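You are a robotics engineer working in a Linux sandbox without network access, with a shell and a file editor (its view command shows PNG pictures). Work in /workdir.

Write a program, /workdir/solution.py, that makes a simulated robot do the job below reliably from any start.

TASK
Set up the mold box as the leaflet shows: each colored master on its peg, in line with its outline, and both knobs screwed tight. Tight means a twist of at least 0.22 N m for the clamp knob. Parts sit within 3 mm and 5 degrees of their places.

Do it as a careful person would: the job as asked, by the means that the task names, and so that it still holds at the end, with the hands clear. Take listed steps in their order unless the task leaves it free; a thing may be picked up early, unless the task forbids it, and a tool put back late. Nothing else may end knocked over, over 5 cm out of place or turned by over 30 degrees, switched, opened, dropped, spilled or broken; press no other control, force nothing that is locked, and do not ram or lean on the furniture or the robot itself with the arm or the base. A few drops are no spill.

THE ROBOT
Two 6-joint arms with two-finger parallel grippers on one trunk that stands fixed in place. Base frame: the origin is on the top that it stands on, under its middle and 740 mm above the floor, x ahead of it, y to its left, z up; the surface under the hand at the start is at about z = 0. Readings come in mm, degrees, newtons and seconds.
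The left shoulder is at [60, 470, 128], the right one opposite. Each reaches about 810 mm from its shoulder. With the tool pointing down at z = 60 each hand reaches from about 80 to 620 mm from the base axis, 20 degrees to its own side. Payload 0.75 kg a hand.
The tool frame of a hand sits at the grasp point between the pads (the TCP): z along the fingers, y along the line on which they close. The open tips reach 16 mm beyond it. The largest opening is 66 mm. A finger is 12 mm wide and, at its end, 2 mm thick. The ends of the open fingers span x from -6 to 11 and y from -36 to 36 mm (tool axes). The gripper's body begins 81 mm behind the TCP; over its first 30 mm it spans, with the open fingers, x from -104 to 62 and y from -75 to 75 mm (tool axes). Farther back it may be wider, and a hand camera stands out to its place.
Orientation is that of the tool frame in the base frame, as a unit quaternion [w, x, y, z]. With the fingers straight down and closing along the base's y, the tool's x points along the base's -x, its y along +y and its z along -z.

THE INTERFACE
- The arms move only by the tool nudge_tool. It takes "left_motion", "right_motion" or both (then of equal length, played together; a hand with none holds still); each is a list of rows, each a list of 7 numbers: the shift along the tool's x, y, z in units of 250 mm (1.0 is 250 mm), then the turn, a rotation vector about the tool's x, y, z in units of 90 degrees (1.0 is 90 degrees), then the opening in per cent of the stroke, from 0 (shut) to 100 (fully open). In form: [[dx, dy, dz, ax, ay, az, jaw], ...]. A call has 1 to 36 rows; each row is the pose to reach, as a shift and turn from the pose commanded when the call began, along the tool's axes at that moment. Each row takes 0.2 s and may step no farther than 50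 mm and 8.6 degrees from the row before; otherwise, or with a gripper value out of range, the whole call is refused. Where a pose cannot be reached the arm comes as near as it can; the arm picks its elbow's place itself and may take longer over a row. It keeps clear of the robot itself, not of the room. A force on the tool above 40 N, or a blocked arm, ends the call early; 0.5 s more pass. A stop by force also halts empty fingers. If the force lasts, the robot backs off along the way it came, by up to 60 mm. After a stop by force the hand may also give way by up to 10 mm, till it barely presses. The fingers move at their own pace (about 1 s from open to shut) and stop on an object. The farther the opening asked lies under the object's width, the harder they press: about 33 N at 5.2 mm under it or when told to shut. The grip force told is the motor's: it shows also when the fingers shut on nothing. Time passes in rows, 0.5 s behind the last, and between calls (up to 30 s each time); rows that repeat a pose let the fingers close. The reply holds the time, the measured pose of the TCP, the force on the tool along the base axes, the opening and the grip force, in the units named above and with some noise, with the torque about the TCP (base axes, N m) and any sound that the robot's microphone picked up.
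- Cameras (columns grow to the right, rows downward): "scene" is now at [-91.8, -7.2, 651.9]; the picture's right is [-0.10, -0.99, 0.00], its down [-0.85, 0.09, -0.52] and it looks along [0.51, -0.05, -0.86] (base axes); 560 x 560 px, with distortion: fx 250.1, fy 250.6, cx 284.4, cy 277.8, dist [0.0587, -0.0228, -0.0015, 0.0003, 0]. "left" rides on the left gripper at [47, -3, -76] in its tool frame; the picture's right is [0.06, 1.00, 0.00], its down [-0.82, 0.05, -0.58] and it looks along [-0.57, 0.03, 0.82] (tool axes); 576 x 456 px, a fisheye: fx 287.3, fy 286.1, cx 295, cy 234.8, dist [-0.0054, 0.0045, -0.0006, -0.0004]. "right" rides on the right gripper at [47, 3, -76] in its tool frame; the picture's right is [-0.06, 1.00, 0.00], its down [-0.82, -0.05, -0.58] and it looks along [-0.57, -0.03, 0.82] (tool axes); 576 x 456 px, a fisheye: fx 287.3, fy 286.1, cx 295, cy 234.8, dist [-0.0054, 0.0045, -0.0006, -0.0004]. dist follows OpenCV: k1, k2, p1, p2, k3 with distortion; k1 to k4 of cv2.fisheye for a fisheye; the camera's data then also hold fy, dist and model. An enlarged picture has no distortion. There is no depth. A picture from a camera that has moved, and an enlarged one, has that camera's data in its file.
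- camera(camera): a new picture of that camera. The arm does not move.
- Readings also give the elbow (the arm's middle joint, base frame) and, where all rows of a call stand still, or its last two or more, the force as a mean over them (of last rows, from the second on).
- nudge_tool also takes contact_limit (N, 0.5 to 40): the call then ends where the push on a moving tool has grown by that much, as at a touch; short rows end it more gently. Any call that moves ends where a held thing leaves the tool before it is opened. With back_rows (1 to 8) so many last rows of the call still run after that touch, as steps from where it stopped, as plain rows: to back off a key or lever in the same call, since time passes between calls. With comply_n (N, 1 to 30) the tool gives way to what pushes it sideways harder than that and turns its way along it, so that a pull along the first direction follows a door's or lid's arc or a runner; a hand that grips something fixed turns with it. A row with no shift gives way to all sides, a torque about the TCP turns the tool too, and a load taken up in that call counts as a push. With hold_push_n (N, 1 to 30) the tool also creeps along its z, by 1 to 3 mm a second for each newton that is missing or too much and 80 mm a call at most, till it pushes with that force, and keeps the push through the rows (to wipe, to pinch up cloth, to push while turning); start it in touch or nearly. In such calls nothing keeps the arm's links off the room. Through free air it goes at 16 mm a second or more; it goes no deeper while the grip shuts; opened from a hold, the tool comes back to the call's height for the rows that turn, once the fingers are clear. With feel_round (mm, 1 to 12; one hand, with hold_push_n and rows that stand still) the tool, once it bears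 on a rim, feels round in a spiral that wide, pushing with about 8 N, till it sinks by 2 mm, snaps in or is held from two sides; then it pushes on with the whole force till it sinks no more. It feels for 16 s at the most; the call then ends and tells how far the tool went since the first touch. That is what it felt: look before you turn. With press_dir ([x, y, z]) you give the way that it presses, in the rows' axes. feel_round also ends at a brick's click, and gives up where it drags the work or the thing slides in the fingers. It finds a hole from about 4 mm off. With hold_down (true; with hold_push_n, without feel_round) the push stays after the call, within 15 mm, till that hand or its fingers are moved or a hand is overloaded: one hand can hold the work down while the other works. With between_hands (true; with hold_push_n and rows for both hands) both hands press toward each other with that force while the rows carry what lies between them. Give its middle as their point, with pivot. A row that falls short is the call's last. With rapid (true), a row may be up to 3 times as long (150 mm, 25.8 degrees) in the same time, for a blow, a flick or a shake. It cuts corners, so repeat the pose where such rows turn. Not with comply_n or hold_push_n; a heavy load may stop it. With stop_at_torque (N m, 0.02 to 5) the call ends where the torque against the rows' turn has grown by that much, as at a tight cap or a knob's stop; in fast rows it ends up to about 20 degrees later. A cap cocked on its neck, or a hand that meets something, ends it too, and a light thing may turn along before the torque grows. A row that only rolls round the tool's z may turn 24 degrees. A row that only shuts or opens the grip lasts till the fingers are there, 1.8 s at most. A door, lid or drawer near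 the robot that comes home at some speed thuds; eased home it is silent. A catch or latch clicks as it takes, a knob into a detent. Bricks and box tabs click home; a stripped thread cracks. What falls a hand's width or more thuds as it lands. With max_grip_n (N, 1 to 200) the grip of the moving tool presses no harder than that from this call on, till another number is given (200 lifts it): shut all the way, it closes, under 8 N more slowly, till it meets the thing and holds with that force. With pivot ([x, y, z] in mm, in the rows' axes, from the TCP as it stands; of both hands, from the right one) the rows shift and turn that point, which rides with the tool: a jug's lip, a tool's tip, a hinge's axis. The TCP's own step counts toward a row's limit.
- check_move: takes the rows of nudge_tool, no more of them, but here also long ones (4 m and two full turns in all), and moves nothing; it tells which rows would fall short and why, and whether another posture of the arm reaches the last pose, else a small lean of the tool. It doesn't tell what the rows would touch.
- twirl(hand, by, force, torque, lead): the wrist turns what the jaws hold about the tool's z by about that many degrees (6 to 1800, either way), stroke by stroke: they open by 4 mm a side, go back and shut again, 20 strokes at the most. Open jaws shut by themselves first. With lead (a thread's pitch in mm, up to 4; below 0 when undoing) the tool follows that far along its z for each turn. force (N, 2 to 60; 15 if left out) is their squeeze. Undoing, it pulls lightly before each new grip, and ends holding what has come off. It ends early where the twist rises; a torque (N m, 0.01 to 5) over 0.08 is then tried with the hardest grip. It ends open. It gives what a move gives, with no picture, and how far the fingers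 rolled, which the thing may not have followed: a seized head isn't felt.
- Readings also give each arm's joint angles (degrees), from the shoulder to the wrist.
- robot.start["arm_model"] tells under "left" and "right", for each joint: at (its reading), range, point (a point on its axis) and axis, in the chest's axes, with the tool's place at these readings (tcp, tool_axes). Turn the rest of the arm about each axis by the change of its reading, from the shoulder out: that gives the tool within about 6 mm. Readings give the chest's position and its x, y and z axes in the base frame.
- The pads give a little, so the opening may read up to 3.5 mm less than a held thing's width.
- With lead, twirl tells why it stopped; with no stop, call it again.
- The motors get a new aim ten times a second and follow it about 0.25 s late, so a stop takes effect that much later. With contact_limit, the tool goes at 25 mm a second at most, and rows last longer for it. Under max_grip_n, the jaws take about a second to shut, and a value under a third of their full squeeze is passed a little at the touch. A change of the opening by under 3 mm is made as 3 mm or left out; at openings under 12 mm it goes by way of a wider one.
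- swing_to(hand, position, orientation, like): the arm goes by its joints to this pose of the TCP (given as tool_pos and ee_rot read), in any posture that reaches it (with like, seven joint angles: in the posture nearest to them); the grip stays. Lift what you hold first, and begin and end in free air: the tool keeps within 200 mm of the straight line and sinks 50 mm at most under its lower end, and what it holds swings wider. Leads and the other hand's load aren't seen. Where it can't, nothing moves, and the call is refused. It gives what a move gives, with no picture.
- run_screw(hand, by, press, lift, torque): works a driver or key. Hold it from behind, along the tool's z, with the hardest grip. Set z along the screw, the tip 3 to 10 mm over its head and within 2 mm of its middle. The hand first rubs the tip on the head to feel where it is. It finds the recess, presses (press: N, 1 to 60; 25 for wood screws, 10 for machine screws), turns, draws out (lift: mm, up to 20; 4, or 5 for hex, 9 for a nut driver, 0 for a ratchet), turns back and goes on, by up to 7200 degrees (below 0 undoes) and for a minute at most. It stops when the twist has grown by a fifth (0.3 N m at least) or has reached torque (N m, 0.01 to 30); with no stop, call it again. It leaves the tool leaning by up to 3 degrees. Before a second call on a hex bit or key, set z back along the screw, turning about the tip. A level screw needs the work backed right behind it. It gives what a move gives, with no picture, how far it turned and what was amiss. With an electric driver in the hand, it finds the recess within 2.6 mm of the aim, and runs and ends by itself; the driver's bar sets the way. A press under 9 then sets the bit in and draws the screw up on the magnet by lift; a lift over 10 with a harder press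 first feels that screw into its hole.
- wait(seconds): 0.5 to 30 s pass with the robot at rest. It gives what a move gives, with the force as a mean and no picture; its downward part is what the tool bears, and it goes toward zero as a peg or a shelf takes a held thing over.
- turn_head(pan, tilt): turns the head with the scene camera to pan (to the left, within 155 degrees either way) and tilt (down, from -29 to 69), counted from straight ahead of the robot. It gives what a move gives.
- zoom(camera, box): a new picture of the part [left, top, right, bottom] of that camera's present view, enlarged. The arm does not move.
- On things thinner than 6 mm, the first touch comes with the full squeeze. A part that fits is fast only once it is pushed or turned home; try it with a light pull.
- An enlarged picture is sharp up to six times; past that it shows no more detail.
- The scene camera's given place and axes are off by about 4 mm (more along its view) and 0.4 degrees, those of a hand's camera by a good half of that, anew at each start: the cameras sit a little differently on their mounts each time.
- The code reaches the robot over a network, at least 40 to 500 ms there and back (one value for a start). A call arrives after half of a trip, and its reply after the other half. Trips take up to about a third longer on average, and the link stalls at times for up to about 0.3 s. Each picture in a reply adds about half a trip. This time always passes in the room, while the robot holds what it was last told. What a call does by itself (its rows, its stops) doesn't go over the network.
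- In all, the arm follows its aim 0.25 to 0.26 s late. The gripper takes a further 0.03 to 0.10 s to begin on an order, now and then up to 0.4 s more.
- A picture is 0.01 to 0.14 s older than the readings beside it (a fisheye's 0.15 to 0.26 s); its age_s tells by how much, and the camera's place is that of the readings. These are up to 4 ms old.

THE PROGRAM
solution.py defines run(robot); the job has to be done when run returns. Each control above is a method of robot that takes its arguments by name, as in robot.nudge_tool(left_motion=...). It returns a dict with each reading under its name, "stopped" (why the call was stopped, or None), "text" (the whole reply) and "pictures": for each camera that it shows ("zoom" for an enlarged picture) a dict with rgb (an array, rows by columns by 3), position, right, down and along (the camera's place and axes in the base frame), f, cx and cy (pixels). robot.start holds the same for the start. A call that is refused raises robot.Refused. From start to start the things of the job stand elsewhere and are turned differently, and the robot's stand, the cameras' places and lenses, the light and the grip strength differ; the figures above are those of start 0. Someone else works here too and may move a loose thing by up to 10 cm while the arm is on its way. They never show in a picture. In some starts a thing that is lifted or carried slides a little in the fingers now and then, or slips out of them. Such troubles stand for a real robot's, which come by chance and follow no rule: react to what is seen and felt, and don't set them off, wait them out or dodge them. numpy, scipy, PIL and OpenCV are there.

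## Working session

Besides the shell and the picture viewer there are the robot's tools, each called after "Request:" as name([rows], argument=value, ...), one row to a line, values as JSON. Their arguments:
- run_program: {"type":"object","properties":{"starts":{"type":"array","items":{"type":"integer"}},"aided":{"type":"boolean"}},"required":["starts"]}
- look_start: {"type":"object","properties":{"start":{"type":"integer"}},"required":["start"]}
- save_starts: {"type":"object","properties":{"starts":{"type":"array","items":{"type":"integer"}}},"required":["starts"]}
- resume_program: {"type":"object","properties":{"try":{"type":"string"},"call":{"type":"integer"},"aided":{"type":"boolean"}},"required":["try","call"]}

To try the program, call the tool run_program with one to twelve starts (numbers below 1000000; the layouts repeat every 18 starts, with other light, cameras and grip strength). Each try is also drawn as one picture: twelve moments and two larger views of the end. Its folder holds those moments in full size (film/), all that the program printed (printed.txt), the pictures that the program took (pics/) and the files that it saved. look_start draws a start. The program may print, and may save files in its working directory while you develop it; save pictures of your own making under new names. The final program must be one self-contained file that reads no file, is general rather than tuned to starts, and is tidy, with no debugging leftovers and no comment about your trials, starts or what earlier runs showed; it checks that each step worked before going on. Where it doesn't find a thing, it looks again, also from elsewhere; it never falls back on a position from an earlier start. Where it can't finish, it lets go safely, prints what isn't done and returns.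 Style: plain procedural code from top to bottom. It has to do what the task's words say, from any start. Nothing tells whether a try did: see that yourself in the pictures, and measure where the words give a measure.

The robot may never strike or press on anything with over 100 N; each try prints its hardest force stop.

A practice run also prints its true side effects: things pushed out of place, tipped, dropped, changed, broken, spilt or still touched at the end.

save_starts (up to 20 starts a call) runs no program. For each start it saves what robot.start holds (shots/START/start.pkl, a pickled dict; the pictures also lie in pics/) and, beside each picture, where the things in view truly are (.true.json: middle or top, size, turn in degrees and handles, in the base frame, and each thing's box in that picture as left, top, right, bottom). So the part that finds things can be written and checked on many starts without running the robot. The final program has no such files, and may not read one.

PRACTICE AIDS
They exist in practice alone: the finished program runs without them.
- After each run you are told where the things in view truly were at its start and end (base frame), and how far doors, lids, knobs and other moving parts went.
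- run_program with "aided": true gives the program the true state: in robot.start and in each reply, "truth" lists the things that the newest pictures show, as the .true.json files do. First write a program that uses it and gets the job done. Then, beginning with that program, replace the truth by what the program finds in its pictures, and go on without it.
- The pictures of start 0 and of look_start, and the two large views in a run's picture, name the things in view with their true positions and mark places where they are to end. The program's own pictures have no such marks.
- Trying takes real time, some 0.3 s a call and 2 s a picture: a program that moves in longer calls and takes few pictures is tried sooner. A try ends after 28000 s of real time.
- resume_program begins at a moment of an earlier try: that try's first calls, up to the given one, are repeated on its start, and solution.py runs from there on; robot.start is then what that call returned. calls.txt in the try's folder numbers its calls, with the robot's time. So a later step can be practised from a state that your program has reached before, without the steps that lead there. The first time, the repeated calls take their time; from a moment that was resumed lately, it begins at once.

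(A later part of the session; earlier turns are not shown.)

View /workdir/sheets/star79.png

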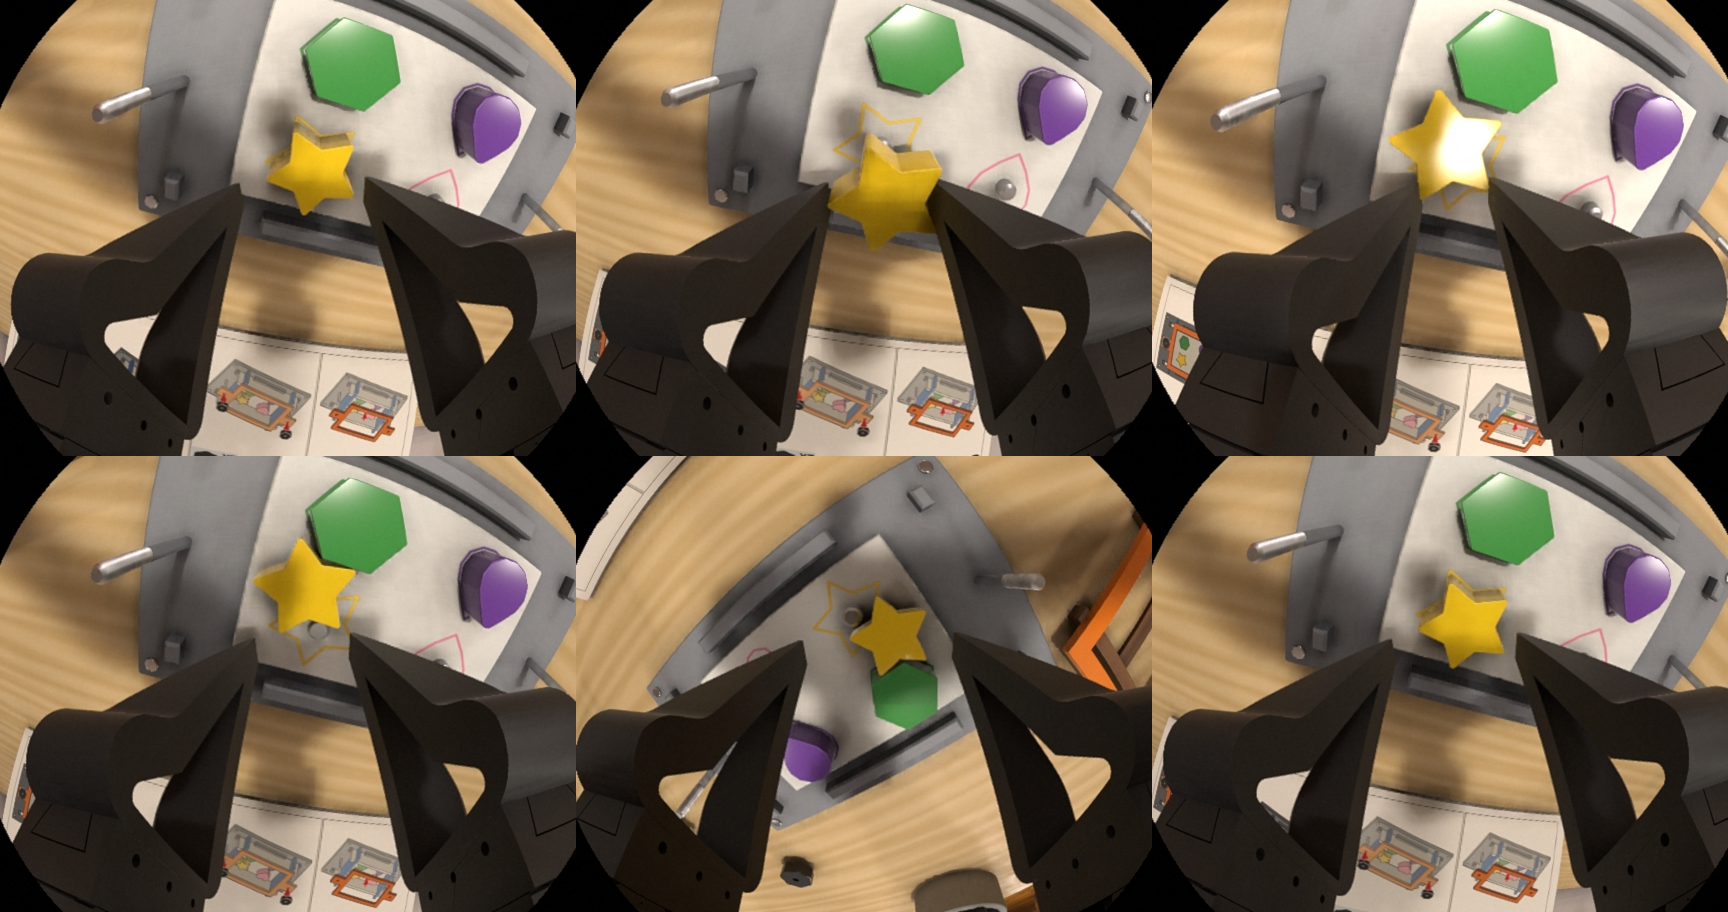

